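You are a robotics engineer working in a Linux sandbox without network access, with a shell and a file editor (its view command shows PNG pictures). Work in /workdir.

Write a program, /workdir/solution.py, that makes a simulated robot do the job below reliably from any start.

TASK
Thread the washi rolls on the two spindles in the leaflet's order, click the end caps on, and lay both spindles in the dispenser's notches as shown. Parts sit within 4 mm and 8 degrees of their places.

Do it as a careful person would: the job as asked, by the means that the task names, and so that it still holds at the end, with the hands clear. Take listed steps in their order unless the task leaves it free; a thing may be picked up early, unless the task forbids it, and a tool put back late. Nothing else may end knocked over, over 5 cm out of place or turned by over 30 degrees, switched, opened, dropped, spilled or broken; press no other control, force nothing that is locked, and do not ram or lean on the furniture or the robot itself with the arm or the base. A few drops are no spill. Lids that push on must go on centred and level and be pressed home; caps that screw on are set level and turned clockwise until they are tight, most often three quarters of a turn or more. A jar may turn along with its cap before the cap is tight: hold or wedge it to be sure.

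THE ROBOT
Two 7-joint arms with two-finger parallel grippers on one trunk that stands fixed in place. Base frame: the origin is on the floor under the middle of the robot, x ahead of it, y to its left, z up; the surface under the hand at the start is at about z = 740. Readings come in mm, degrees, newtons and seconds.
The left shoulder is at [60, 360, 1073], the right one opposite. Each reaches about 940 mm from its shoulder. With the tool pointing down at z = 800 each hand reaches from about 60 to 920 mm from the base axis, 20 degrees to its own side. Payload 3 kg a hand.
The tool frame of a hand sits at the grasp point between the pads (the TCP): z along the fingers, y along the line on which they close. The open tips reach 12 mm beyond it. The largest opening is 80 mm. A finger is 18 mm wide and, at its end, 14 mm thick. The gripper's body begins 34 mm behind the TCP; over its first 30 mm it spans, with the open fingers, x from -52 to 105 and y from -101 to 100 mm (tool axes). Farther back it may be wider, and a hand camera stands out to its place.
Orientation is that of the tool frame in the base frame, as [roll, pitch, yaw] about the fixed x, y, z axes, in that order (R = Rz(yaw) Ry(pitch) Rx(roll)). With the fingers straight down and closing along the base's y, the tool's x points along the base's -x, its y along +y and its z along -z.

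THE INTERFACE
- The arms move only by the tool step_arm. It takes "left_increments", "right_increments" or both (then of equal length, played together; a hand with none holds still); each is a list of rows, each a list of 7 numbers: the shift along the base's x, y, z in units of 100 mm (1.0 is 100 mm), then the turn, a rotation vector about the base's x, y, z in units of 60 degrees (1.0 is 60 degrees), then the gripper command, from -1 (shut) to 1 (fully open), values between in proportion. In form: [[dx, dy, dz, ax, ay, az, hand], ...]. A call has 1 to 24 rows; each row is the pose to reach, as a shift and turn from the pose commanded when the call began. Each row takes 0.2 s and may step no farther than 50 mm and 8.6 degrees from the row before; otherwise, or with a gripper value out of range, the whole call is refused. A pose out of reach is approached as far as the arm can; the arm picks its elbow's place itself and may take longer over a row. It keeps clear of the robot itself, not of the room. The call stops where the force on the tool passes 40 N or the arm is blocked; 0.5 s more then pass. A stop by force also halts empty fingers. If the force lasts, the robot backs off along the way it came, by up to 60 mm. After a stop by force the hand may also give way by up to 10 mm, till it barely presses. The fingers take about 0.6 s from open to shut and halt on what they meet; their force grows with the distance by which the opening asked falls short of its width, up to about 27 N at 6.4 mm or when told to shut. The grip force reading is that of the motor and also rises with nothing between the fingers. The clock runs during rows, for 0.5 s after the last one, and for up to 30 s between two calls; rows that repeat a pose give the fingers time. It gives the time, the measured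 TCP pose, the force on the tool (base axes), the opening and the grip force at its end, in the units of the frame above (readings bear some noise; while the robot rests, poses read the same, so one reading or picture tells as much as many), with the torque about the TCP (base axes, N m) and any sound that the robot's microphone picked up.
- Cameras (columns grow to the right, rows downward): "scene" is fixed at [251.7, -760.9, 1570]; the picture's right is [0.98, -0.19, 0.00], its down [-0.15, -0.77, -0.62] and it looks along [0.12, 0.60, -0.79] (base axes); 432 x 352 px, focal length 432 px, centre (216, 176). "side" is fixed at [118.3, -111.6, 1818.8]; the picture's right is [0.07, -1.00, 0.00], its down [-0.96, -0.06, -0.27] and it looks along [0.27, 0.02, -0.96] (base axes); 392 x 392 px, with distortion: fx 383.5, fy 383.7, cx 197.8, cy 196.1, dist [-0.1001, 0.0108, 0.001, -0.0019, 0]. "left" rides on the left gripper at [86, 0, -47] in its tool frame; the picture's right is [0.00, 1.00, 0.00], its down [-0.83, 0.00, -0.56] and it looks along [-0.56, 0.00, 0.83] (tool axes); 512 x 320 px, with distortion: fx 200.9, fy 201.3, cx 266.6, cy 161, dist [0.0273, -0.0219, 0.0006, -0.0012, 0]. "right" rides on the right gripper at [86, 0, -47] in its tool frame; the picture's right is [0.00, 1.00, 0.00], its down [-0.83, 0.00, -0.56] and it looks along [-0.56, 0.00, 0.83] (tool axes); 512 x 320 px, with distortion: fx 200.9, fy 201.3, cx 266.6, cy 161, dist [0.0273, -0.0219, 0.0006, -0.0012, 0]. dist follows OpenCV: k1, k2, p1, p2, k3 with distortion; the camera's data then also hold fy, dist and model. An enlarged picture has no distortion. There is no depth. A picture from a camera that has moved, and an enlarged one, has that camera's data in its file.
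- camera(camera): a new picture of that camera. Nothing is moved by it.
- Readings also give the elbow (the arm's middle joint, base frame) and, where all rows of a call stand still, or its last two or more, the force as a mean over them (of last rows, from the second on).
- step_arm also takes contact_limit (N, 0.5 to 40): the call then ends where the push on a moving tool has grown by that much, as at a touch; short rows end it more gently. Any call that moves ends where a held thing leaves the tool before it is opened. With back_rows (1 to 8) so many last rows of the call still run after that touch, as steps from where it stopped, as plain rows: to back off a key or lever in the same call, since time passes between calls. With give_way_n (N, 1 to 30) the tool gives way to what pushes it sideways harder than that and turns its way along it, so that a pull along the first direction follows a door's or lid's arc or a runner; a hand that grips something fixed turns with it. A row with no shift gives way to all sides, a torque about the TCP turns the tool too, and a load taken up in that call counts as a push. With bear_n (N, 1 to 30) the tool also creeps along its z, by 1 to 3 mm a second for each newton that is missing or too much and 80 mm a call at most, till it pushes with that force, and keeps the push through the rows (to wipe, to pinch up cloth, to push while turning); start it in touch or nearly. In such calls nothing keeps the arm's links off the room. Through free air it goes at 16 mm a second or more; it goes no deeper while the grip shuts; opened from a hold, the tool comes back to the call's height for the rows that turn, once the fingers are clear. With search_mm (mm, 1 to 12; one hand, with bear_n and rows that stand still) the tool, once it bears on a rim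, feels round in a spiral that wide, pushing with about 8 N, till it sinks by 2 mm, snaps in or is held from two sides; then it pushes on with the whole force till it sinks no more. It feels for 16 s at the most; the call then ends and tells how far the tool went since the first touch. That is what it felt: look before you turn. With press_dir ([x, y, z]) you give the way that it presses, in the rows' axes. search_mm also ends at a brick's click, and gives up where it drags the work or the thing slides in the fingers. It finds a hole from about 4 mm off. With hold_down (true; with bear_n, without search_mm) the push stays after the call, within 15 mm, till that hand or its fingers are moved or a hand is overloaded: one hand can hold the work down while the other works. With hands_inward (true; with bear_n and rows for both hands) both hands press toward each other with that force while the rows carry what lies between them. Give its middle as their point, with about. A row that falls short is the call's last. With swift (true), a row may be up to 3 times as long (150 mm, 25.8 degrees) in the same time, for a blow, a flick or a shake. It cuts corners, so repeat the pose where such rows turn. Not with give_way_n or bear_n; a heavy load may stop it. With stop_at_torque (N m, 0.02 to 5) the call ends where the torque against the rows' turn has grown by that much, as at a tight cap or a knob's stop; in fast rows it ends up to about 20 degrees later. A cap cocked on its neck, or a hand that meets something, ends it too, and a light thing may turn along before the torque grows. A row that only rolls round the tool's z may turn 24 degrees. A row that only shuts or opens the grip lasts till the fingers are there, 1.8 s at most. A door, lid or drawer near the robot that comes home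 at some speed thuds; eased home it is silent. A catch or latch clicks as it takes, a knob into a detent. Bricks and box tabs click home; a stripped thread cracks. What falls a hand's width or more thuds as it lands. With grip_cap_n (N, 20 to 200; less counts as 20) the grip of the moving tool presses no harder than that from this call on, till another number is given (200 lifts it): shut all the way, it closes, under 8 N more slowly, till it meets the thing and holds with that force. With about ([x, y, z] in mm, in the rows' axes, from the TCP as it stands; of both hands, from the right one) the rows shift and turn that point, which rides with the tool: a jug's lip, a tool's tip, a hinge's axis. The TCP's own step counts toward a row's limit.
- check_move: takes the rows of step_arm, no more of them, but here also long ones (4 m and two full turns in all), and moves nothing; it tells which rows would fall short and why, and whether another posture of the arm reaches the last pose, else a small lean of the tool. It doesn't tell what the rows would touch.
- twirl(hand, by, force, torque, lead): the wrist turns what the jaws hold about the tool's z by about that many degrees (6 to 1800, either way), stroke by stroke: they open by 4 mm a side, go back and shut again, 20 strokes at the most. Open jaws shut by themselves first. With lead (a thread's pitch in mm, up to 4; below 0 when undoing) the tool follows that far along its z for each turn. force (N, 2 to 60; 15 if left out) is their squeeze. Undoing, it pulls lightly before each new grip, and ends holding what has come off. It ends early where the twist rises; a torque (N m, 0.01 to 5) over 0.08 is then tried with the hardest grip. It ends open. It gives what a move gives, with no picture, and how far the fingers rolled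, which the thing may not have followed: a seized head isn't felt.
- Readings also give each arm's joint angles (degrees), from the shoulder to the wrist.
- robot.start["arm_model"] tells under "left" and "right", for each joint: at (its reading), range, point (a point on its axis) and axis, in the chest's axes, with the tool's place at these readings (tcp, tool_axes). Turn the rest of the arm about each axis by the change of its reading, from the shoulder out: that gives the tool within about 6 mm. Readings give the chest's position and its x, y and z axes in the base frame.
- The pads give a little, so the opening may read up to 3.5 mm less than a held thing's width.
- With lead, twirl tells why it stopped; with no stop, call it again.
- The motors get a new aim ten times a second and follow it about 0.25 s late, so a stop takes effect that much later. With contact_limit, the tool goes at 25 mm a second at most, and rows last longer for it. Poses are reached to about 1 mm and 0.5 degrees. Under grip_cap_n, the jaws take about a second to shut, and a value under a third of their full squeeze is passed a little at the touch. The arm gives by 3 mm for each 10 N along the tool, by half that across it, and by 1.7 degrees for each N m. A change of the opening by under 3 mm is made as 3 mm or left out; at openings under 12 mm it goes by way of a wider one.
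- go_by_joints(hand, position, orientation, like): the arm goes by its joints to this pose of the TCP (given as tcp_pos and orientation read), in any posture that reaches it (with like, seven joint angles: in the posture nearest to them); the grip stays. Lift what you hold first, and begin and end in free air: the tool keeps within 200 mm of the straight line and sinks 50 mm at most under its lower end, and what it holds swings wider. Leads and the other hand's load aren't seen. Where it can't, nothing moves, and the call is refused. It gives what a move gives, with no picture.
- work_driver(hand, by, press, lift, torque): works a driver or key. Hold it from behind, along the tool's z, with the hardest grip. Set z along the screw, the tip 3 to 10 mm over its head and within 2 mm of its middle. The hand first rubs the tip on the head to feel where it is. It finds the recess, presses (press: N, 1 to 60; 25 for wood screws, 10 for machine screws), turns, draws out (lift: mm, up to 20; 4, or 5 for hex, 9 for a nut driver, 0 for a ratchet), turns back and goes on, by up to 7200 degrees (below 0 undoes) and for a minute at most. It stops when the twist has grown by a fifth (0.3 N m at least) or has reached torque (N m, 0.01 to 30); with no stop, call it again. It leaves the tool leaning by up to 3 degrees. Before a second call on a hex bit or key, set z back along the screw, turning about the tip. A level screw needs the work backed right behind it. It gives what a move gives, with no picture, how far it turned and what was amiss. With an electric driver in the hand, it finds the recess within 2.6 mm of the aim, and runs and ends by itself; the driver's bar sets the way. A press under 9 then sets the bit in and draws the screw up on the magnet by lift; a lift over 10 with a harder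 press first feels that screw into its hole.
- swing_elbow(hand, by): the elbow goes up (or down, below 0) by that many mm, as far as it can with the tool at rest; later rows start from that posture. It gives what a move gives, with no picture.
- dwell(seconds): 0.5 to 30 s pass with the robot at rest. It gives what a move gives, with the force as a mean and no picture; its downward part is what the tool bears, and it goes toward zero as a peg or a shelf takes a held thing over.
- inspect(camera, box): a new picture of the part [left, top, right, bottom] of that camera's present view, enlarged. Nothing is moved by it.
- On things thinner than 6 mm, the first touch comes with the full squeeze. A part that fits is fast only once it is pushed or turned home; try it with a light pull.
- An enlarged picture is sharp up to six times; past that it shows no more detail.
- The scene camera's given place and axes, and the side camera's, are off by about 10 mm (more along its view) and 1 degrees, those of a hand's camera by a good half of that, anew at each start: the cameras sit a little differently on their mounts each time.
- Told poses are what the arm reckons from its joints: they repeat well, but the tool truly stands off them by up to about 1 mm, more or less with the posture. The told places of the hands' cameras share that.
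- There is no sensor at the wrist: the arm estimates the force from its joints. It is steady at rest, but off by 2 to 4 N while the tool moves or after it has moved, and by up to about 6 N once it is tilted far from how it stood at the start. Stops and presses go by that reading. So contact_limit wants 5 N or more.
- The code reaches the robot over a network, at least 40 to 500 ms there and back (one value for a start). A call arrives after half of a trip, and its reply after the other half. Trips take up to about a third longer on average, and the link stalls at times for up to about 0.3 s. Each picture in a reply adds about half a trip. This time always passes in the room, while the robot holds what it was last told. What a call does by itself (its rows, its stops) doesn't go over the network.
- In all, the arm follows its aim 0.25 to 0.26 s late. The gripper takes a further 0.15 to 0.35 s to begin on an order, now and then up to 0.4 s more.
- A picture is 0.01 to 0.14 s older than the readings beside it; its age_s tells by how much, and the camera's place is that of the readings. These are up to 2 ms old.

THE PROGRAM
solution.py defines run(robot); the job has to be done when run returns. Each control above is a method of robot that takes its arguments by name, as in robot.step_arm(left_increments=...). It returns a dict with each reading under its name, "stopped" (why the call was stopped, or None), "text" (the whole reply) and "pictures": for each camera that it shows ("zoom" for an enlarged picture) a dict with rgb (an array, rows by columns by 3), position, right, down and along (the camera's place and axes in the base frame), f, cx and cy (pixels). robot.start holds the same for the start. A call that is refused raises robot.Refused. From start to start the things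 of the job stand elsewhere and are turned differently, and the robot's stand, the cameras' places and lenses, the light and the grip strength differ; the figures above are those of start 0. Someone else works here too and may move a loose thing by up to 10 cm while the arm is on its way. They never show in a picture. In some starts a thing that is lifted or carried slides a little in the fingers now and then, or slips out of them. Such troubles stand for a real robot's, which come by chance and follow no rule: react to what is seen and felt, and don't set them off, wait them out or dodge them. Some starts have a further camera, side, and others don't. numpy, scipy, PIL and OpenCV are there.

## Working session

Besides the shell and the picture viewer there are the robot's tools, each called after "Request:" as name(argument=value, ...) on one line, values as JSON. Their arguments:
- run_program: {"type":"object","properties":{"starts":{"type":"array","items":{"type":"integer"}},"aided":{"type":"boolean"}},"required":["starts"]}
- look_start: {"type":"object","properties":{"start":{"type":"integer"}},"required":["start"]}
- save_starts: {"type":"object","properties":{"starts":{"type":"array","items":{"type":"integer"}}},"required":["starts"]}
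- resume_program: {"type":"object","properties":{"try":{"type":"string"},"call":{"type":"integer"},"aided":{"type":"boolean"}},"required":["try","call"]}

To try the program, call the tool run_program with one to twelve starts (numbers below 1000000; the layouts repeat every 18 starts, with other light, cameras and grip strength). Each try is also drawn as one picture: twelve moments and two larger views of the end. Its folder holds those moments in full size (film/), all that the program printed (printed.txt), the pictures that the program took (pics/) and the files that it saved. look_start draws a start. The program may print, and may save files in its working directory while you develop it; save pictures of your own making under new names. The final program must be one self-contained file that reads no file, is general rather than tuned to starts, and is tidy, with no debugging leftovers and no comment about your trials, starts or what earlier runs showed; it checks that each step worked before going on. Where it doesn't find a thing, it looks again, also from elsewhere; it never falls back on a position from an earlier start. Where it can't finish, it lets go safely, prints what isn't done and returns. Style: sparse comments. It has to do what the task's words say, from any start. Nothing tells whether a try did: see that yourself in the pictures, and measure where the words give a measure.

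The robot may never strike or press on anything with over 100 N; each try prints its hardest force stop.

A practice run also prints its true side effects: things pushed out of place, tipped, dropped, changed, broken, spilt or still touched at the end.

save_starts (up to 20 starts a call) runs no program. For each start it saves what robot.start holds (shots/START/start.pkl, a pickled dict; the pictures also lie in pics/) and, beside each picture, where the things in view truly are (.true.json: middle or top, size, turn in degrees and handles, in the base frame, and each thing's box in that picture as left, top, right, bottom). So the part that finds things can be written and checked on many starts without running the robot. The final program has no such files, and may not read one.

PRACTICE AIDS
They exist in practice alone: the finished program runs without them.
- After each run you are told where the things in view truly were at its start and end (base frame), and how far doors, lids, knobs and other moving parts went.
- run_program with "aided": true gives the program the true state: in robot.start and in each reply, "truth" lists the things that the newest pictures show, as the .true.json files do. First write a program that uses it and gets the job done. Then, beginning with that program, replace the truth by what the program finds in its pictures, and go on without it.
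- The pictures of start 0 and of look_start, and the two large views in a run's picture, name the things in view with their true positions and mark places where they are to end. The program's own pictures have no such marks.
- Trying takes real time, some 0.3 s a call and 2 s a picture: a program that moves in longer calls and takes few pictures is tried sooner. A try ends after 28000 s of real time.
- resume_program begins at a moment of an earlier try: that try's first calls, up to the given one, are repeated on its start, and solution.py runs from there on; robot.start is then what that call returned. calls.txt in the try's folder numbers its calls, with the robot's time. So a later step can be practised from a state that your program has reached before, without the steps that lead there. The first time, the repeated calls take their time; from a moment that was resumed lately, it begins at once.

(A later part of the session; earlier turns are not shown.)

```bash
cd /workdir; cat dev/p8_job.py
```

```text
# ---------------------------------------------------------------- looking round

class Scout:
    """Moves the hands through the free air over the table, and finds the parts with their cameras."""
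    LOOKOUTS = (((0, 200, 0), (-40, 330, 0), (70, 90, 0), (-70, 40, 0)),
                ((90, 320, -45), (-130, 220, 45), (120, 170, 50), (20, 40, -55), (-60, 420, 20), (-190, 90, 0)))
    SIGHTS = ((95, 30, 200, 0), (95, -10, 300, 0), (40, 10, 200, 0), (20, 20, 280, 0.75),
              (-20, 20, 280, -0.75), (-40, -10, 200, 0), (-95, 30, 300, 0), (-95, 0, 200, 0))

    def __init__(self, robot):
        self.rig = Rig(robot)
        self.hands = self.rig.hands
        mat, score = find_mat([View(robot.start["pictures"][name]) for name in ("scene", "left", "right")])
        self.room, self.sure = Room(mat), score > 0.25

    def cross(self, hand, goal):
        """Over everything to a pose. A change of lean swings the elbow out, so it is made in short stages."""
        body = hand.body()
        hand.rise(self.room.raised(hand.aim, body).p[2])
        path = [self.room.raised(pose, body) for pose in hand.route(self.room.raised(goal, body))]
        stride = 4 if angle(path[0].axis, path[-1].axis) > 35 else len(path)
        for i in range(1, len(path), stride):
            if stopped := hand.follow(path[i:i + stride]):
                raise Trouble(f"the {hand.name} hand stopped on its way: {stopped}")
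            hand.lift_elbow(4 if self.room.to_wall(hand.reading("elbow")[None]) < 220 else 15)

    def park(self, hand):
        if not hand.parked:
            self.cross(hand, self.room.berth(hand.side))
            hand.straighten()
            hand.parked = True

    def fly(self, hand, goal):
        """To a pose, or as near above it as is clear of everything, with the other hand out of the way."""
        self.park(self.hands[hand is self.hands[0]])
        self.cross(hand, goal)

    def visit(self, hand, point, distance, sides, pitches=(30, 20, 10, 0, -10), aside=0.0):
        """Takes the camera to where it sees the point, if it can get there."""
        for pose in hand.viewpoints(point, distance, sides, pitches, self.room.mat.p[2] + 150, aside):
            if self.room.clearance(pose(hand.body()), []) > 20 and hand.arm.strain(pose, self.room) < 8:
                self.fly(hand, pose)
                return True
        return False

    def close_ups(self, points):
        """Enlarged pictures of a place from two sides, taken as they are asked for."""
        middle, count = points.mean(0), 0
        hands = sorted(self.hands, key=lambda hand: norm(middle - hand.arm.shoulder) + 150 * hand.parked)
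        for hand, turned in itertools.product(hands, (55, -55, 0)):
            sides = [hand.inward(middle) + turned * k for k in (1, 1.5, 0.5)]
            if count < 2 and self.visit(hand, middle, 200, sides, (10, 0, 20, -10, 30)) and (view := hand.zoom(points, 22)):
                count += 1
                yield view

    def lookouts(self, hands):
        return [(hand, self.room.mat([x, y * hand.side, 0]), 180 + lean * hand.side)
                for places in self.LOOKOUTS for hand in hands for x, y, lean in places]

    def find_board(self):
        views = []
        for hand, y in itertools.product(self.hands, (300, 100)):
            self.cross(hand, Pose([560, y * hand.side, 1100], tool_down(180, 20)))
            views.append(hand.picture())
            self.cross(hand, Pose([560, 330 * hand.side, 1100], tool_down(180)))
        self.room.mat, score = find_mat(views + [View(self.rig.call("camera", camera="scene")["pictures"]["scene"])])
        if score < 0.2:
            raise Trouble("the board wasn't found")

    def calibrate(self, hand):
        """Finds how the camera sits on the hand from one roll seen from many sides. Gives its height and a wide picture."""
        mat = self.room.mat
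        for _, point, side in self.lookouts([hand]):
            if not self.visit(hand, point, 330, [side]):
                continue
            wide = hand.picture()
            discs = [p for score, p in find_discs(wide, mat) if score > 0.45]
            for p in sorted(discs, key=lambda p: norm(p - point) + 300 * (abs(mat.inv()(p)[:2]) > MAT_HALF - 40).any())[:5]:
                views = [hand.zoom(p, 45)]
                roll, score = fit(views, ROLL, Pose(p), (10, 10, 10, 4, 4, 1), (8, 5, 3, 1.5, 0.8)) if views[0] else (None, 0)
                if score > 0.55:
                    inward = hand.inward(p)
                    for turned, pitch, distance, aside in self.SIGHTS:
                        pitches = sorted((30, 20, 10, 0, -10), key=lambda other: abs(other - pitch))
                        if self.visit(hand, p, distance, [inward + turned, inward + 0.6 * turned], pitches, aside):
                            views.append(hand.zoom(p + 8 * UP, 45))
                    roll, error = calibrate(hand.mount, [view for view in views if view], roll)
                    if error < 0.8 and angle(roll.axis, UP) < 5:
                        return roll.p[2], wide
                    break
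        raise Trouble(f"the {hand.name} camera couldn't be calibrated")

    def review(self, hand, *spared):
        """Takes a wide picture and forgets the place of whatever is no longer there."""
        view, room = hand.picture(), self.room
        for part in room.parts:
            if part.pose and part.alarms < 3 and part not in (*room.sockets, *spared):
                others = room.others(part)
                if absent(view, part.rough, part.pose, others) and (zoom := hand.zoom(part.pose(part.shape.skin), 14)):
                    if fit([zoom], part.rough, part.pose, (8, 8, 4, 4, 4, 4), (8, 5, 3, 1.5, 0.8), others)[1] < 0.3:
                        part.alarms += 1
                        part.lose()
        return view

    def confirm(self, hand, shape, pose, others, slack):
        """Where a part is seen near a pose, from here or from elsewhere; None if it isn't."""
        here = [hand.zoom(pose(shape.skin), 14)] if hand else []
        for view in itertools.chain(filter(None, here), self.close_ups(pose(shape.skin))):
            seen, score = fit([view], shape, pose, (2, 2, 2, 2, 2, 2), (3, 2, 1, 0.8), others)
            if score > 0.4 and norm(seen(shape.middle) - pose(shape.middle)) < slack:
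                return seen
        return None

    def identify(self, hand, point):
        """Zooms in on something round and notes which part it is."""
        room, reaches = self.room, (8, 5, 3, 1.5, 0.8)
        view, others = hand.zoom(point + 8 * UP, 42), room.others()
        if not view:
            return
        pose, score = best_fit([view], ROLL, room.rests(point), reaches, others)
        if score > 0.5:
            misfits = tape_misfits(view, pose, others)
            kind = [room.rolls[min(misfits, key=misfits.get)]]
        else:
            blue = face_colour(view, Pose(point), 12, 11)[2] / np.median(view.rgb[..., 2])
            kind = room.caps if blue > 1.15 else room.sockets if blue < 0.75 else []
            pose, score = best_fit([view], kind[0].shape, room.rests(point), reaches, others) if kind else (None, 0)
        kind = [part for part in kind if part in room.parts and (part.pose is None or part not in room.sockets)]
        if kind and score > 0.5:
            min(kind, key=lambda part: norm(part.pose.p - point) if part.pose else 0).pose = pose

    def find_wood(self, views):
        room, reaches = self.room, (12, 8, 5, 3, 1.5)

        def settle(part, poses, reaches):
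            near = sorted(views, key=lambda view: -view.scale(poses[0].p) * view.holds(view.project(poses[0].p), 20))[:4]
            pose, score = best_fit(near, part.shape, poses, reaches, room.others(), enough=0.6)
            if score > 0.45:
                part.pose = pose

        if room.dispenser.pose is None:
            settle(room.dispenser, find_dispenser(views, room.mat), reaches)
        if any(not part.count for part in room.missing(room.spindles)):
            for pose in find_spindles(views, room.mat):
                lost = [part for part in room.missing(room.spindles) if not part.count]
                if lost and gap(pose([UP * 30]), room.slabs()) > 10:
                    settle(min(lost, key=lambda part: 0 if part.last is None else norm(part.last - pose.p)), [pose], reaches[2:])

    def recover(self, part, views, tried):
        """Looks for a part that may lie any way up, or on other things."""
        room, shape, others, random = self.room, part.rough, self.room.others(), np.random.default_rng(len(views))
        places = room.mat(random.uniform([-215, -540, 0], [190, 540, 110], (300000, 3)))
        places = places[norm((places - part.last)[:, :2], axis=1) < 60 * len(views)]
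        for other in tried:
            places = places[norm(places - other, axis=1) > 35]
        strange = functools.partial(strangeness, mat=room.mat, known=others, dark=part is room.rolls["black"])
        guess, merit = find_fallen(views, [strange(view) for view in views], shape, places[:32000])
        if merit < 0.15:
            return
        tried.append(guess(shape.middle))
        if not (zooms := list(self.close_ups(guess(shape.skin)))):
            return
        fields, near = [strange(view) for view in zooms], random.normal(tried[-1], 12, (300, 3))
        guesses = [find_fallen(zooms, fields, shape, near, sway)[0] for sway in (0.1, 1)] + [guess]
        leans = [unit(heading(a) + rise * UP) for rise in (2.2, 0.7, 0) for a in range(0, 360, 60)] if part.flat else []
        lines = [(q(shape.middle), sign * q.axis) for q in guesses for sign in (1, -1)] + [(tried[-1], axis) for axis in (UP, *leans)]
        starts = [along(middle + axis * (z - shape.length / 2), axis) for z in (0, 7, -7) for middle, axis in lines]
        pose, score = best_fit(zooms, shape, starts, (10, 6, 4, 2, 1, 0.8), others, (8, 8, 8, 15, 15, 15), 0.7)
        if part.count > 5:
            pose = max(pose, flipped(shape, pose), key=functools.partial(cap_whiteness, zooms, shape))
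            pose, score = best_fit(zooms, shape, [pose], (4, 2, 1, 0.8), others)
        if score > 0.45 and covered(zooms, fields, pose(shape.filling)).mean() > -0.2:
            if shape is ROLL:
                view = max(zooms, key=lambda view: abs(unit(view.camera.p - pose.p) @ pose.axis))
                misfits = tape_misfits(view, pose if (view.camera.p - pose.p) @ pose.axis > 0 else flipped(shape, pose), others)
                part = room.rolls[min((colour for colour in misfits if room.rolls[colour] in room.missing()), key=misfits.get)]
            part.pose = flipped(shape, pose) if part.flat and pose.axis[2] < 0 else pose

    def check_goals(self):
        """A missing part that was last near where it should go may have got there, or be caught above it."""
        for part in self.room.missing():
            if part.goal and part.goal[0].pose:
                base, place = part.goal
                goal, shape = base.pose * place, part.rough
                if norm((goal(shape.middle) - part.last)[:2]) < 110:
                    starts = [goal.moved(z * UP) for z in np.arange(0, max(20, base.shape.skin[:, 2].max() - place.p[2] + 4), 6)]
                    zooms = list(self.close_ups(np.vstack([starts[0](shape.skin), starts[-1](shape.skin)])))
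                    pose, score = best_fit(zooms, shape, starts, (5, 3, 1.5, 0.8), self.room.others(), (4, 4, 3, 8, 8, 8), 0.65)
                    part.pose = pose if score > 0.5 else None

    def search(self):
        """Looks from place after place until every part's pose is known."""
        room, views, tried = self.room, [], []
        self.check_goals()
        lookouts = self.lookouts(self.hands)
        if lasts := [part.last for part in room.missing() if part.last is not None]:
            lookouts.sort(key=lambda t: norm((t[1] - lasts[0])[:2]) + 0.2 * norm(t[0].arm.shoulder - lasts[0]))
        for hand, point, side in lookouts:
            if not room.missing():
                break
            if not self.visit(hand, point, 330, [side]):
                continue
            views.append(self.review(hand))
            for p in room.discs(views[-1]):
                self.identify(hand, p)
            if len(views) >= 3:
                self.find_wood(views)
                for part in room.missing():
                    if part.pose is None and part.last is not None and part is not room.dispenser:
                        self.recover(part, views, tried)
        if room.missing():
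            raise Trouble("not found: " + ", ".join(part.name for part in room.missing()))
        return views

    def survey(self):
        if not self.sure:
            self.find_board()
        heights, views = zip(*(self.calibrate(hand) for hand in self.hands[::-1]))
        mat, level = find_mat(views)[0], (20, 20, 0.01, 0.01, 0.01, 2)
        mat.p[2] = np.mean(heights)
        self.room.mat = fit(views, MAT, mat, level, (10, 5, 2))[0]
        views = [*views, *self.search()]
        self.room.mat = fit(views, MAT, self.room.mat, level, (10, 5, 2))[0]
        leaflet, score = find_leaflet(views, self.room.mat)
        if score > 0.45:
            self.room.leaflet, self.room.leaflet_half = self.room.mat.inv() * leaflet, LEAFLET_HALF

    def measure(self, hand, part):
        """Takes a part's pose anew from close by. Gives the picture, unless the part is hidden in it."""
        others = self.room.others(part) + ([(hand.part.shape, hand.load)] if hand.part else [])
        view, reaches = hand.zoom(part.pose(part.shape.skin), 10), (4, 2, 1, 0.8)
        pose, score = best_fit([view], part.shape, [part.pose], reaches, others) if view else (None, 0)
        if part in self.room.sockets:
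            part.pose = pose if score > 0.5 and norm(pose.p - part.pose.p) < 4 else part.pose
            return view
        if view and score < 0.4 and in_sight(view, part.shape, part.pose, others) < 0.35:
            return None
        if view and score < 0.55:
            shifted = best_fit([view], part.shape, [part.pose.moved(7 * heading(a)) for a in (0, 90, 180, 270)], reaches, others)
            pose, score = shifted if shifted[1] > max(0.5, score + 0.05) else (pose, score)
        if score < 0.28:
            part.lose()
            raise Trouble(f"the {part.name} isn't where it was")
        part.pose = pose
        return view

    def measure_load(self, hand):
        """Takes the pose of the held part in the fingers anew."""
        load, R = hand.load, hand.pose.R
        view = hand.zoom(load(hand.part.shape.skin), 12)
        grasp = Pose(hand.pose.p)
        starts = [grasp.nudged(np.r_[R @ [x, 0, z], tilt * R[:, 1]]) * grasp.inv() * load
                  for tilt in (0, 12, -12, 25, -25) for x, z in ((0, 0), (0, 6), (6, 0), (-6, 0), (0, -6))]
        starts += [load.moved(-slip * UP) for slip in (12, 18, 24)]
        pose, score = best_fit([view], hand.part.shape, starts, (4, 2, 1, 0.8), self.room.others(), (4, 4, 4, 7, 7, 7), 0.58)
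        if score < 0.3:
            raise Trouble(f"the {hand.part.name} can't be made out in the fingers")
        hand.seat = hand.pose.inv() * pose


# ---------------------------------------------------------------- the job

class Job(Scout):
    def __init__(self, robot):
        super().__init__(robot)
        self.planner = Planner(self.room, self.hands)

    def lower(self, hand, pose, early=0):
        """Down to a pose; a touch is borne only on the last millimetres (early)."""
        if stopped := hand.feel(pose):
            if norm(hand.pose.p - pose.p) > early:
                self.planner.failed.append(pose)
                raise Trouble(f"the {hand.name} hand met something on its way down: {stopped}")
            hand.move(hand.aim.moved(1.5 * UP))

    def take(self, part, way):
        _, hand, tool, held, width, opening = way
        part.pose, seat, hand.opening = held, tool.inv() * held, opening
        self.fly(hand, tool.moved(40 * UP))
        self.review(hand, part)
        if self.room.missing():
            raise Trouble("something has been moved")
        slabs, planned = self.room.slabs(part), tool
        self.planner.failed.append(planned)
        for height in (22, 0):
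            view = self.measure(hand, part)
            tool = self.planner.clear_of_ground(part.pose * seat.inv(), opening, slabs)
            if self.room.clearance(tool(hand.body()), slabs) < 1:
                raise Trouble(f"there is no room at the {part.name}")
            if height and view and part.level_roll:
                misfits = tape_misfits(view, part.pose, self.room.others(part))
                if self.room.rolls[min(misfits, key=misfits.get)] is not part:
                    part.lose()
                    raise Trouble(f"this isn't the {part.name}")
            self.lower(hand, tool.moved(height * UP), 0 if height else 10)
        hand.grip(0)
        pose = part.pose
        part.lose()
        if not width - 5 < hand.width < width + 3:
            raise Trouble(f"the fingers missed the {part.name}")
        self.planner.failed.remove(planned)
        hand.part, hand.seat, hand.span = part, hand.pose.inv() * pose, width
        self.lift(hand, slabs)

    def lift(self, hand, slabs):
        """Raises what was just taken, first drawing it away from anything that it would brush on its way up."""
        body, load = hand.aim(hand.body()), hand.load(hand.part.shape.skin)
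        tall = [slab for slab in slabs if slab[2] + slab[-1] > load[:, 2].max()]
        if hand.part.flat and load[:, 2].min() < self.room.mat.p[2] + 4 and gap(load, tall) < 4:
            shifts = [2 * UP + distance * heading(way) for distance in (0, 3, 6) for way in range(0, 360, 30)]
            shift = max(shifts, key=lambda s: min(gap(body + s, tall), 4) + min(gap(body + s, slabs), 1) - norm(s) / 10)
            hand.move(hand.aim.moved(shift), 3)
        hand.move(hand.aim.moved(20 * UP), 10)

    def release(self, hand):
        part, pose = hand.part, hand.load
        hand.part, part.pose = None, pose
        hand.grip(hand.span + 10)
        hand.move(hand.aim.moved(20 * UP), 10)
        hand.rise(self.room.raised(hand.aim, hand.body()).p[2])

    def set_down(self, hand, spot):
        part = hand.part
        tool = self.planner.put(hand, part, hand.seat, hand.span, spot)[1]
        if tool is None:
            raise Trouble(f"the {part.name} can't be set down there")
        self.fly(hand, tool)
        with contextlib.suppress(Trouble):
            self.measure_load(hand)
        self.lower(hand, hand.placing(spot.moved(12 * UP)), 25)
        hand.feel(hand.placing(spot.moved(-3 * UP)), 6, 3)
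        self.release(hand)
        if part.flat and angle(spot.axis, UP) > 5:
            part.lose()

    def shift(self, part, target, base, worth):
        way, spot = self.planner.relay(part, target, base, worth)
        if way:
            self.take(part, way)
            self.set_down(way.hand, spot)
            self.search()
        return way

    def make_room(self, part):
        """Moves aside a loose thing that is in the fingers' way, or else draws the part into the open."""
        room, skin = self.room, part.pose(part.shape.skin)
        gaps = {other: gap(skin, other.shape.slabs(other.pose)) for other in room.loose() if other is not part}
        if any(gaps[other] < 25 and self.shift(other, other.pose, None, 80) for other in sorted(gaps, key=gaps.get)):
            return
        if skin[:, 2].max() < room.mat.p[2] + 70:
            self.drag(part)

    def drag(self, part):
        if plan := self.planner.drag(part):
            hand, hand.opening, tool, shift = plan
            hooked, planned = part.level_roll, part.pose.p
            self.fly(hand, tool)
            self.measure(hand, part)
            tool = tool.moved(part.pose.p - planned)
            part.lose()
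            self.lower(hand, tool.moved((0 if hooked else 4) * UP), 4)
            if hooked:
                hand.feel(hand.aim.moved(shift + 4.5 * unit(shift)), 9, 6)
                hand.move(hand.aim.moved(-4.5 * unit(shift)))
            else:
                hand.play([hand.aim] * 6, bear_n=6, press_dir=[0, 0, -1])
                hand.move(hand.aim.moved(shift), 4, bear_n=6, press_dir=[0, 0, -1])
            part.last = part.last + shift
            hand.move(hand.aim.moved(20 * UP), 10)
            hand.rise(self.room.raised(hand.aim, hand.body()).p[2])

    def fetch(self, part, target, base):
        """Picks a part up in a grip that suits the target, by way of a stop on the board if there is no good one."""
        way = self.planner.move(part, part.pose, target, base)
        if way.cost > 25:
            self.shift(part, target, base, min(way.cost - 8, 80))
            way = self.planner.move(part, part.pose, target, base)
        if way.cost == np.inf:
            self.make_room(part)
            raise Trouble(f"the {part.name} is out of reach")
        self.take(part, way)
        return way.hand

    def insert(self, part, base, place, entry, slack):
        """Brings a part to a place in the base's frame, straight down from entry (mm) above it, and lets go."""
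        hand = self.fetch(part, base.pose * place, base)
        tool = self.planner.put(hand, part, hand.seat, hand.span, base.pose * place, base)[1]
        if tool is None:
            raise Trouble(f"the {part.name} is badly held")
        self.fly(hand, tool.moved((entry + 12) * UP))
        for _ in range(4):
            for _ in range(2):
                self.measure_load(hand)
                self.measure(hand, base)
                self.lower(hand, hand.placing((base.pose * place).moved(entry * UP)))
            target = base.pose * place
            hand.feel(hand.placing(target.moved(-1.5 * UP)), 7, 4)
            with contextlib.suppress(Trouble):
                self.measure_load(hand)
            if (hand.load(part.shape.middle) - target(part.shape.middle))[2] < slack:
                self.release(hand)
                return hand
            hand.move(hand.placing(target.moved(entry * UP)), 8)
        raise Trouble(f"the {part.name} didn't go in")

    def bring(self, part, base, place, entry, slack, fall=0):
        """Sees to it that a part is at a place in the base's frame; it is let go fall (mm) above it."""
        part.goal, hand = (base, place), None
        if not part.sits(base.pose * place, slack + 1):
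            hand = self.insert(part, base, place.moved(fall * UP), entry - fall, slack)
        if base is self.room.dispenser and hand:
            self.measure(hand, base)
        part.lose()
        part.pose = self.confirm(hand, part.rough, base.pose * place, self.room.others(), slack + 0.5)
        if part.pose is None:
            raise Trouble(f"the {part.name} isn't seen in its place")

    def clear_dispenser(self):
        """Slides the dispenser a little aside where the rolls couldn't pass it on a spindle."""
        room, dispenser = self.room, self.room.dispenser

        def tight():
            return gap(np.array([socket.pose.p for socket in room.sockets]), DISPENSER.slabs(dispenser.pose)) < 26

        if tight() and (plan := self.planner.slide()):
            shift, hand, tool = plan
            hand.opening, grip = 24.0, dispenser.pose.inv() * tool
            self.fly(hand, tool)
            self.measure(hand, dispenser)
            self.lower(hand, dispenser.pose * grip)
            hand.grip(0)
            start = hand.pose.p
            hand.feel(hand.aim.moved(shift), 15, 3)
            dispenser.pose = dispenser.pose.moved((hand.pose.p - start) * [1, 1, 0])
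            hand.grip(24)
            hand.rise(room.raised(hand.aim, hand.body()).p[2])
            self.measure(hand, dispenser)
            if tight():
                raise Trouble("the dispenser is still too near a socket")

    def clear_sockets(self):
        """Moves aside what couldn't be gripped once the spindles stand in the sockets."""
        room, standins = self.room, [Part("stand-in", loaded(5)) for _ in ORDER]
        for standin, socket in zip(standins, room.sockets):
            standin.pose = socket.pose
        for part in room.loose():
            if (distance := min(norm(part.pose.p - socket.pose.p) for socket in room.sockets)) < 130:
                room.parts += standins
                cost = self.planner.move(part, part.pose, part.pose).cost
                del room.parts[-len(standins):]
                if cost > 24 or distance < 48:
                    self.shift(part, part.pose, None, 80)

    def stand(self, spindle):
        if not spindle.sits(spindle.socket.pose):
            self.bring(spindle, spindle.socket, Pose(), 15, 3)

    def add(self, spindle, part):
        self.room.parts.remove(part)
        spindle.count += 1
        spindle.shape = loaded(spindle.count)

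    def thread(self, spindle, roll):
        self.stand(spindle)
        rest = FLANGE_TOP + ROLL.length * spindle.count
        self.bring(roll, spindle, Pose(UP * rest), 121 - rest, 3.5, max(77 - rest, 3))
        self.add(spindle, roll)

    def cap(self, spindle):
        room = self.room
        if spindle.count < 6:
            self.stand(spindle)
            top = spindle.pose(UP * SHOULDER)
            cap = min((cap for cap in room.loose() if cap.shape is CAP), key=lambda cap: norm(cap.pose.p - top))
            self.bring(cap, spindle, Pose(UP * SHOULDER), 26, 5)
            self.add(spindle, cap)
        for force in (26, 34, 38):
            if "snap" in self.rig.sounds:
                break
            cost, *plan = self.planner.press(spindle)
            if cost == np.inf:
                raise Trouble("the cap is out of reach")
            hand, tool = plan
            hand.opening, grip = 16.0, spindle.pose.inv() * tool
            self.fly(hand, tool)
            self.measure(hand, spindle)
            self.lower(hand, spindle.pose * grip)
            hand.feel((spindle.pose * grip).moved(-24 * UP), force, 2)
            hand.move(spindle.pose * grip, 8)
        if "snap" not in self.rig.sounds:
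            raise Trouble("the cap didn't click")
        self.rig.sounds = ""

    def lay(self, spindle, notch):
        self.bring(spindle, self.room.dispenser, along(np.array(notch) - [BALANCE, 0, 0], [1, 0, 0]), 37, 3)

    def let_go(self):
        """Empties both hands and lifts them clear."""
        for hand in self.hands:
            if part := hand.part:
                for spot in self.planner.spots(part, hand.load, hand.pose.p):
                    if hand.part and self.planner.put(hand, part, hand.seat, hand.span, spot)[0] < 25:
                        self.set_down(hand, spot)
            if hand.part:
                hand.feel(hand.aim.moved(UP * (TABLE - hand.pose(hand.body())[:, 2].min())), 6)
                self.release(hand)
                part.lose()
            if not hand.parked:
                hand.grip(max(hand.opening, hand.width + 10))
                hand.rise(self.room.raised(hand.aim, hand.body()).p[2])

    def attempt(self, step, *arguments):
        for tries in range(10):
            try:
                if tries:
                    self.let_go()
                self.search()
                return step(*arguments)
            except Trouble as trouble:
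                print(trouble)
        raise Trouble("too many tries")

    def steps(self):
        room = self.room
        middle = np.mean([room.rolls[colour].pose.p for colour in ORDER[0]], 0)
        sockets = sorted(room.sockets, key=lambda socket: norm(socket.pose.p - middle))
        spindles = sorted(room.spindles, key=lambda spindle: spindle.pose.p @ (sockets[1].pose.p - sockets[0].pose.p))
        steps = [("making room at the dispenser", self.clear_dispenser), ("clearing the sockets", self.clear_sockets)]
        for spindle, socket in zip(spindles, sockets):
            spindle.socket = socket
            steps.append(("standing a spindle in its socket", self.stand, spindle))
        for spindle, colours in zip(spindles, ORDER):
            steps += [(f"threading the {colour} roll", self.thread, spindle, room.rolls[colour]) for colour in colours]
        steps += [(f"capping the {row} spindle", self.cap, spindle) for spindle, row in zip(spindles, ROWS)]
        steps += [(f"laying the {row} spindle", self.lay, spindle, notch) for spindle, notch, row in zip(spindles, NOTCHES, ROWS)]
        return steps + [("checking the front spindle", self.lay, spindles[0], NOTCHES[0])]


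def run(robot):
    job, steps = Job(robot), [("the whole job",)]
    try:
        job.survey()
        steps = job.steps()
        while steps:
            job.attempt(*steps[0][1:])
            steps.pop(0)
    except (Trouble, robot.Refused) as trouble:
        print(f"Stopped: {trouble}. Not done: {'; '.join(step[0] for step in steps)}.")
    try:
        job.let_go()
        for hand in job.hands:
            job.park(hand)
    except (Trouble, robot.Refused) as trouble:
        print(f"The hands couldn't be parked: {trouble}")
```

```bash
cd /workdir; cat dev/p7_room.py
```

```text
# ---------------------------------------------------------------- the room

class Part:
    """A thing of the job. Its pose is None while it is held, or has to be looked for."""

    def __init__(self, name, shape):
        self.name, self.shape = name, shape
        self.pose, self.former, self.last, self.goal, self.socket = None, None, None, None, None
        self.count, self.alarms = 0, 0

    def lose(self):
        if self.pose:
            self.pose, self.former, self.last = None, self.pose, self.pose.p

    @property
    def flat(self):
        return self.shape.length < 20

    @property
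    def level_roll(self):
        return self.shape is ROLL and self.pose.upright

    @property
    def rough(self):
        """The shape by which it is looked for."""
        return loaded(self.count, True) if self.count else self.shape

    def sits(self, pose, slack=4):
        return norm(self.pose(self.shape.middle) - pose(self.shape.middle)) < slack and angle(self.pose.axis, pose.axis) < 8


class Room:
    CEILING, WALL = 134.0, 590.0

    def __init__(self, mat):
        self.mat = mat
        self.leaflet, self.leaflet_half = Pose([MAT_HALF[0] + 35, 0, -MAT_THICK]), np.inf
        self.rolls = {colour: Part(f"{colour} roll", ROLL) for colour in TAPES}
        self.caps, self.sockets, self.spindles = (
            [Part(name, shape) for _ in ORDER] for name, shape in (("cap", CAP), ("socket", SOCKET), ("spindle", SPINDLE)))
        self.dispenser = Part("dispenser", DISPENSER)
        self.parts = [*self.rolls.values(), *self.caps, *self.sockets, *self.spindles, self.dispenser]

    def missing(self, parts=None):
        return [part for part in self.parts if part.pose is None and (parts is None or part in parts)]

    def loose(self):
        return [part for part in (*self.rolls.values(), *self.caps) if part in self.parts]

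    def others(self, *parts):
        return [(other.shape, other.pose) for other in self.parts if other.pose and other not in parts]

    def slabs(self, *parts):
        return [slab for shape, pose in self.others(*parts) for slab in shape.slabs(pose)]

    def haunts(self, *parts):
        """Slabs where the missing parts last stood, and may still."""
        return [slab for other in self.missing() if other.former and other not in parts for slab in other.shape.slabs(other.former)]

    def in_dispenser(self, points):
        return self.dispenser.pose is not None and (abs(self.dispenser.pose.inv()(points)[..., :2]) < DISPENSER_HALF).all(-1)

    def ground(self, points):
        off_board = (abs(self.mat.inv()(points)[..., :2]) > MAT_HALF + 3).any(-1)
        return self.mat.p[2] + np.where(self.in_dispenser(points), FLOOR, -MAT_THICK * off_board)

    def discs(self, view):
        """Where a picture shows something round that isn't known yet."""
        discs = [p for _, p in find_discs(view, self.mat) if not self.in_dispenser(p)]
        for height in (FLOOR, *WALL_TOPS) if self.dispenser.pose else ():
            found = find_discs(view, self.dispenser.pose.moved(height * UP), DISPENSER_HALF + 40)
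            discs += [p for _, p in found if gap(p[None], DISPENSER.slabs(self.dispenser.pose)) < 8 * (height > FLOOR) + 1]
        for p in discs:
            known = gap(p[None] + 7 * UP, self.slabs()) < 5 or view.hidden(p[None] + 13 * UP, self.others())[0]
            if not known and self.over_leaflet(p[None], 0) > -40:
                yield p

    def over_leaflet(self, points, beside=18):
        x, y, z = (self.mat * self.leaflet).inv()(points).T
        return np.min(z - np.minimum((x + 3) * LEAFLET_SLOPE, 275), initial=np.inf, where=abs(y) < self.leaflet_half + beside)

    def to_wall(self, points):
        return self.WALL - self.mat.inv()(points)[:, 1].max()

    def clearance(self, points, slabs):
        return min(gap(points, slabs), 0.6 * self.over_leaflet(points), self.to_wall(points))

    def raised(self, pose, body):
        """The pose, or one above it from which the body clears all that stands on the table."""
        points = pose(body)
        return pose.moved(UP * max(0, self.mat.p[2] + self.CEILING - points[:, 2].min(), 25 - self.over_leaflet(points, 70)))

    def berth(self, side):
        """Where the hand of that side (1 left, -1 right) waits."""
        return Pose([610, self.mat.p[1] + 440 * side - 25, 1060], tool_down(180))

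    def rests(self, point):
        """How a flat part may lie near a point: on the dispenser, the board or the table, or tilted over the board's edge."""
        if point[2] > self.mat.p[2] + FLOOR / 2:
            return [Pose(point)]
        local = self.mat.inv()(point)
        out = abs(local[:2]) - MAT_HALF
        poses = [Pose([*point[:2], self.mat.p[2] - drop]) for drop, may in ((0, out.max() < 12), (MAT_THICK, out.max() > 10)) if may]
        for i in (0, 1):
            if -14 < out[i] < 32:
                way = self.mat.R[:, i] * np.sign(local[i])
                poses.append(along([*(point - 6 * way)[:2], self.mat.p[2] - 2], UP + 0.42 * way))
        return poses


# ---------------------------------------------------------------- planning

Way = collections.namedtuple("Way", "cost hand tool held width opening")


def grip_at(height, tilt):
    """The tool's pose in a round part's frame, with the middle of the pads on its axis."""
    R = tool_down(0, tilt)
    return Pose(UP * height - 3 * R[:, 2], R)


def fingertips(tilt, point=None):
    """How a level face through a point of the tool lies in the tool frame; by default, one that the fingertips press on."""
    R = tool_down(0, tilt)
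    return Pose(-R @ (point or [-9 * np.sign(tilt), 0, 12]), R).inv()


def spins(pose, seat):
    """The tool poses, fingers more or less down, that have a round part at that pose when it sits so in the fingers."""
    turns = np.arange(0, 360, 10)
    if not pose.upright:
        level = azimuth(pose.R.T @ np.cross(UP, pose.axis)) - azimuth(seat.R[1])
        turns = [level + lean + half for lean in (0, 12, -12, 24, -24) for half in (0, 180)]
    tools = (pose * Pose(R=rot_z(t)) * seat.inv() for t in turns)
    return [tool for tool in tools if tool.axis[2] < -0.55]


def flipped(shape, pose):
    return pose * Pose(UP * shape.length, np.diag([1.0, -1.0, -1.0]))


class Planner:
    """Chooses the hand, the grip and the turn of the wrist for taking a part and putting it somewhere."""
    TILTS = (0, 10, -10, 20, -20, 30, -30, 45, -45)

    def __init__(self, room, hands):
        self.room, self.hands, self.failed = room, hands, []

    def grips(self, part, pose):
        """Height along the part, tilt against it, width there, the fingers' opening and the cost of that grip."""
        if part.flat:
            height, width = part.shape.length / 2, 2 * part.shape.radius
        else:
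            height, width = (86, 28) if not part.count else (106, 10) if part.count < 6 else (84.5, 44)
        grips = [(height, tilt, abs(tilt) / 8) for tilt in self.TILTS]
        if part.count > 5:
            grips = [(height, tilt, abs(tilt + 45) / 8) for tilt in (-45, -37, -53)]
        if not pose.upright:
            places = [(height, 0)] if part.flat else [(54.5, 0), (76, 4), (33, 4)]
            grips = [(h, side * (90 + tilt), cost + abs(tilt) / 8) for h, cost in places for tilt in self.TILTS[:7] for side in (1, -1)] + grips
        plays = ((14, 0), (7, 8)) if pose.upright else ((14, 0), (24, 2), (7, 8))
        return [(h, tilt, width, width + play, cost + extra) for play, extra in plays for h, tilt, cost in grips]

    def cost(self, hand, tool, opening, work, slabs):
        """How awkward it is to come straight down to this tool pose; work and slabs are what it deals with and all else."""
        room, skin = self.room, gripper_skin(opening)
        points = tool(skin)
        if (points[:, 2] - room.ground(points)).min() < 1 or gap(points, work) < 2 or (free := room.clearance(points, slabs)) < 3:
            return np.inf
        strain = hand.arm.strain(tool, room)
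        if strain < np.inf:
            strain = max(strain, hand.arm.strain(room.raised(tool.moved(50 * UP), skin), room))
        eye, sight = (tool * hand.lens.camera).p + 25 * UP, tool([[0, 0, 0], [15, 0, 0]])
        blind = gap(np.linspace(sight, [eye] * 2, 12).reshape(-1, 3), slabs) == 0
        across = max(0, -hand.side * room.mat.inv()(tool.p)[1] - 130) / 25
        tried = sum(norm(tool.p - other.p) < 15 and angle(tool.R[:, 0], other.R[:, 0]) < 25 for other in self.failed)
        return strain + max(0, 12 - free) + 10 * abs(tool.R[2, 1]) + 8 * blind + across + 10 * tried

    def best(self, hand, tools, opening, work, slabs):
        tools = sorted(tools, key=lambda tool: abs(wrap(azimuth(tool.R[:, 0]) - hand.inward(tool.p))))
        best = (np.inf, None)
        for tool in tools:
            if 120 < norm((tool.p - 210 * tool.axis - hand.arm.shoulder)[:2]) < 850:
                best = min(best, (self.cost(hand, tool, opening, work, slabs), tool), key=lambda t: t[0])
            if best[0] < 0.8:
                break
        return best

    def clear_of_ground(self, tool, opening, slabs):
        """The pose raised, by a little at most, so that the fingertips clear what the part lies on."""
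        tips = tool(gripper_skin(opening)[gripper_skin(opening)[:, 2] > 11])
        lift = np.clip((self.room.ground(tips) + 2 - tips[:, 2]).max(), 0, 11)
        up = (UP - tool.R[2, 1] * tool.R[:, 1]) / (1 - tool.R[2, 1] ** 2)
        return tool.moved(up * next((z for z in (lift, lift + 3, lift + 6) if z < 12 and gap(tips + z * up, slabs) > 3), lift))

    def put(self, hand, part, seat, width, target, base=None):
        """The best tool pose for having the part at the target."""
        work = part.shape.slabs(target) + (base.shape.slabs(base.pose) if base else [])
        cost, tool = self.best(hand, spins(target, seat), width + 10, work, self.room.slabs(part, base) + self.room.haunts(part))
        hides_base = base and part.flat and angle(seat.inv()(hand.lens.camera.p), UP) < 22
        return cost + 30 * bool(hides_base), tool

    def move(self, part, pose, target, base=None, known=None):
        """The best way to take a part so that it can be put at the target. known keeps what holds for other targets too."""
        best, known, slabs = Way(np.inf, *[None] * 5), {} if known is None else known, self.room.slabs(part)
        poses = [pose, flipped(part.shape, pose)] if part.flat and not pose.upright else [pose]
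        for hand in sorted(self.hands, key=lambda h: max(norm(q.p - h.arm.shoulder) for q in (pose, target))):
            for i, ((height, tilt, width, opening, cost), held) in enumerate(itertools.product(self.grips(part, pose), poses)):
                seat = grip_at(height, tilt).inv()
                if cost + 1.5 < best.cost and known.get((hand, i), [0])[0] < best.cost and spins(target, seat):
                    if (hand, i) not in known:
                        tools = [self.clear_of_ground(tool, opening, slabs) for tool in spins(held, seat)]
                        known[hand, i] = self.best(hand, tools, opening, part.shape.slabs(held), slabs)
                    taking, tool = known[hand, i]
                    if cost + taking < best.cost:
                        putting, _ = self.put(hand, part, tool.inv() * held, width, target, base)
                        best = min(best, Way(cost + taking + putting, hand, tool, held, width, opening), key=lambda way: way.cost)
        return best

    def press(self, spindle):
        """The hand and tool pose with the fingertips 6 mm over a spindle's cap, either side of its pin."""
        best, over = (np.inf,), spindle.pose * Pose(UP * (SHOULDER + CAP.length + 7))
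        for tilt, hand in itertools.product(self.TILTS[:5], self.hands):
            cost, tool = self.best(hand, spins(over, fingertips(tilt)), 16, [], self.room.slabs(spindle))
            best = min(best, (cost + abs(tilt) / 3 - 2 * (not hand.parked), hand, tool), key=lambda t: t[0])
            if best[0] < 2:
                break
        return best

    def ways_out(self, part):
        """Shifts along the ground that take a hemmed-in part into the open, first those after which it can be gripped."""
        room, skin, middle = self.room, part.pose(part.shape.skin), part.pose(part.shape.middle)
        core = middle + 0.85 * (skin - middle)
        slabs = [slab for slab in room.slabs(part) if slab[2] + slab[-1] > skin[:, 2].min() + 4]
        tall = [slab for slab in slabs if slab[2] + slab[-1] > room.mat.p[2] + 40]

        def freedom(shift):
            blocked = sum(gap(core + t * shift, slabs) == 0 for t in (0.2, 0.4, 0.7, 1))
            step = abs(room.ground(core + shift) - room.ground(middle)).mean()
            return min(gap(skin + shift, tall), 80) + min(gap(skin + shift, slabs), 25) - 60 * blocked - 10 * step

        shifts = sorted((distance * heading(way) for distance in (25, 45, 70) for way in range(0, 360, 15)), key=freedom, reverse=True)
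        for shift in shifts[:16]:
            if self.move(part, part.pose.moved(shift), part.pose.moved(shift)).cost < 40:
                yield shift
        yield from shifts[:6]

    def drag(self, part):
        """The hand, opening, tool pose and shift for drawing a part into the open: by a finger in its hole, or else on its top."""
        room, shape, slabs, top = self.room, part.shape, self.room.slabs(part), part.pose(part.shape.skin)[:, 2].max()
        if part.level_roll:
            places = part.pose([shape.middle])
            holds = [(opening, [0, side * (opening / 2 + 7), 6]) for opening in (36, 76) for side in (1, -1)]
        else:
            places, holds = part.pose([shape.middle, *circle(12, 5, 6)] if part.flat else np.outer([54, 30, 80], UP)), [(14, None)]
        for shift in self.ways_out(part):
            for tilt, hand, (opening, point) in itertools.product(self.TILTS, self.hands, holds):
                tools = [tool for p in places for tool in spins(Pose([*p[:2], top]), fingertips(tilt, point))[::1 if point else 2]]
                sweep = np.linspace(shift + 5 * unit(shift), 0, 7)
                tools = [tool for tool in tools if all(room.clearance(tool(gripper_skin(opening)) + s, slabs) > 3 for s in sweep)]
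                cost, tool = self.best(hand, tools, opening, [], slabs)
                if cost < 40:
                    return hand, opening, tool, shift
        return None

    def slide(self):
        """The least shift that takes the dispenser clear of the sockets, with the hand and tool pose for doing it by a wall."""
        room, pose = self.room, self.room.dispenser.pose
        slabs, axes = room.slabs(room.dispenser), np.array([socket.pose.p for socket in room.sockets])
        for distance, way in itertools.product((10, 15, 20, 25, 30), range(0, 360, 15)):
            shift = distance * heading(way)
            if gap(axes, DISPENSER.slabs(pose.moved(shift))) > 33 and gap(pose.moved(shift)(DISPENSER.points), slabs) > 4:
                tools = [pose * Pose([x, y, 76], tool_down(side)) for x in (-52.7, 52.7) for y in (18, 64) for side in (90, 270)]
                costs = [(max(self.cost(hand, q, 24, [], slabs) for q in (tool, tool.moved(shift))), hand, tool)
                         for hand in self.hands for tool in tools]
                cost, hand, tool = min(costs, key=lambda t: t[0])
                if cost < 25:
                    return shift, hand, tool
        return None

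    def spots(self, part, pose, near):
        """Free places on the board for a part, the best first. A flat part on its rim is leant so that it tips over."""
        room, slabs, spots = self.room, self.room.slabs(part) + self.room.haunts(part), []
        for x, y in itertools.product((0, -35, 35, -70, 70, -105, 105), np.arange(-360, 361, 40)):
            p = room.mat([x, y, 0])
            if pose.upright and not part.count:
                poses = [Pose(p)]
            elif not part.flat:
                axes = [unit(heading(a) - 0.08 * UP * (not part.count)) for a in np.arange(0, 360, 30)]
                poses = [along(p + UP * part.shape.radius - (BALANCE - 15) * heading(azimuth(a)) - 15 * a, a) for a in axes]
            else:
                poses = [along(p + UP * 0.6 * part.shape.radius, UP + 0.75 * heading(a)) for a in (0, 90, 180, 270)]
            for spot in poses:
                if (free := gap(spot(part.shape.skin), slabs)) > 22:
                    spots.append((norm((p - near)[:2]) / 100 + max(0, 70 - free) / 10 + abs(x) / 45 + 2 * abs(spot.axis[1]), spot))
        return [spot for _, spot in sorted(spots, key=lambda t: t[0])]

    def relay(self, part, target, base, worth):
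        """The way to take a part to a free spot from which it can go to the target, and that spot, if that costs less than worth."""
        best, known = (worth, None, None), {}
        for tried, spot in enumerate(self.spots(part, part.pose, (part.pose.p + target.p) / 2)):
            if (way := self.move(part, part.pose, spot, known=known)).cost < best[0]:
                onward = self.move(part, Pose(spot.p) if part.flat else spot, target, base)
                best = min(best, (way.cost + onward.cost, way, spot), key=lambda t: t[0])
            if best[1] and best[0] < 6 + tried / 3:
                break
        return best[1:]
```

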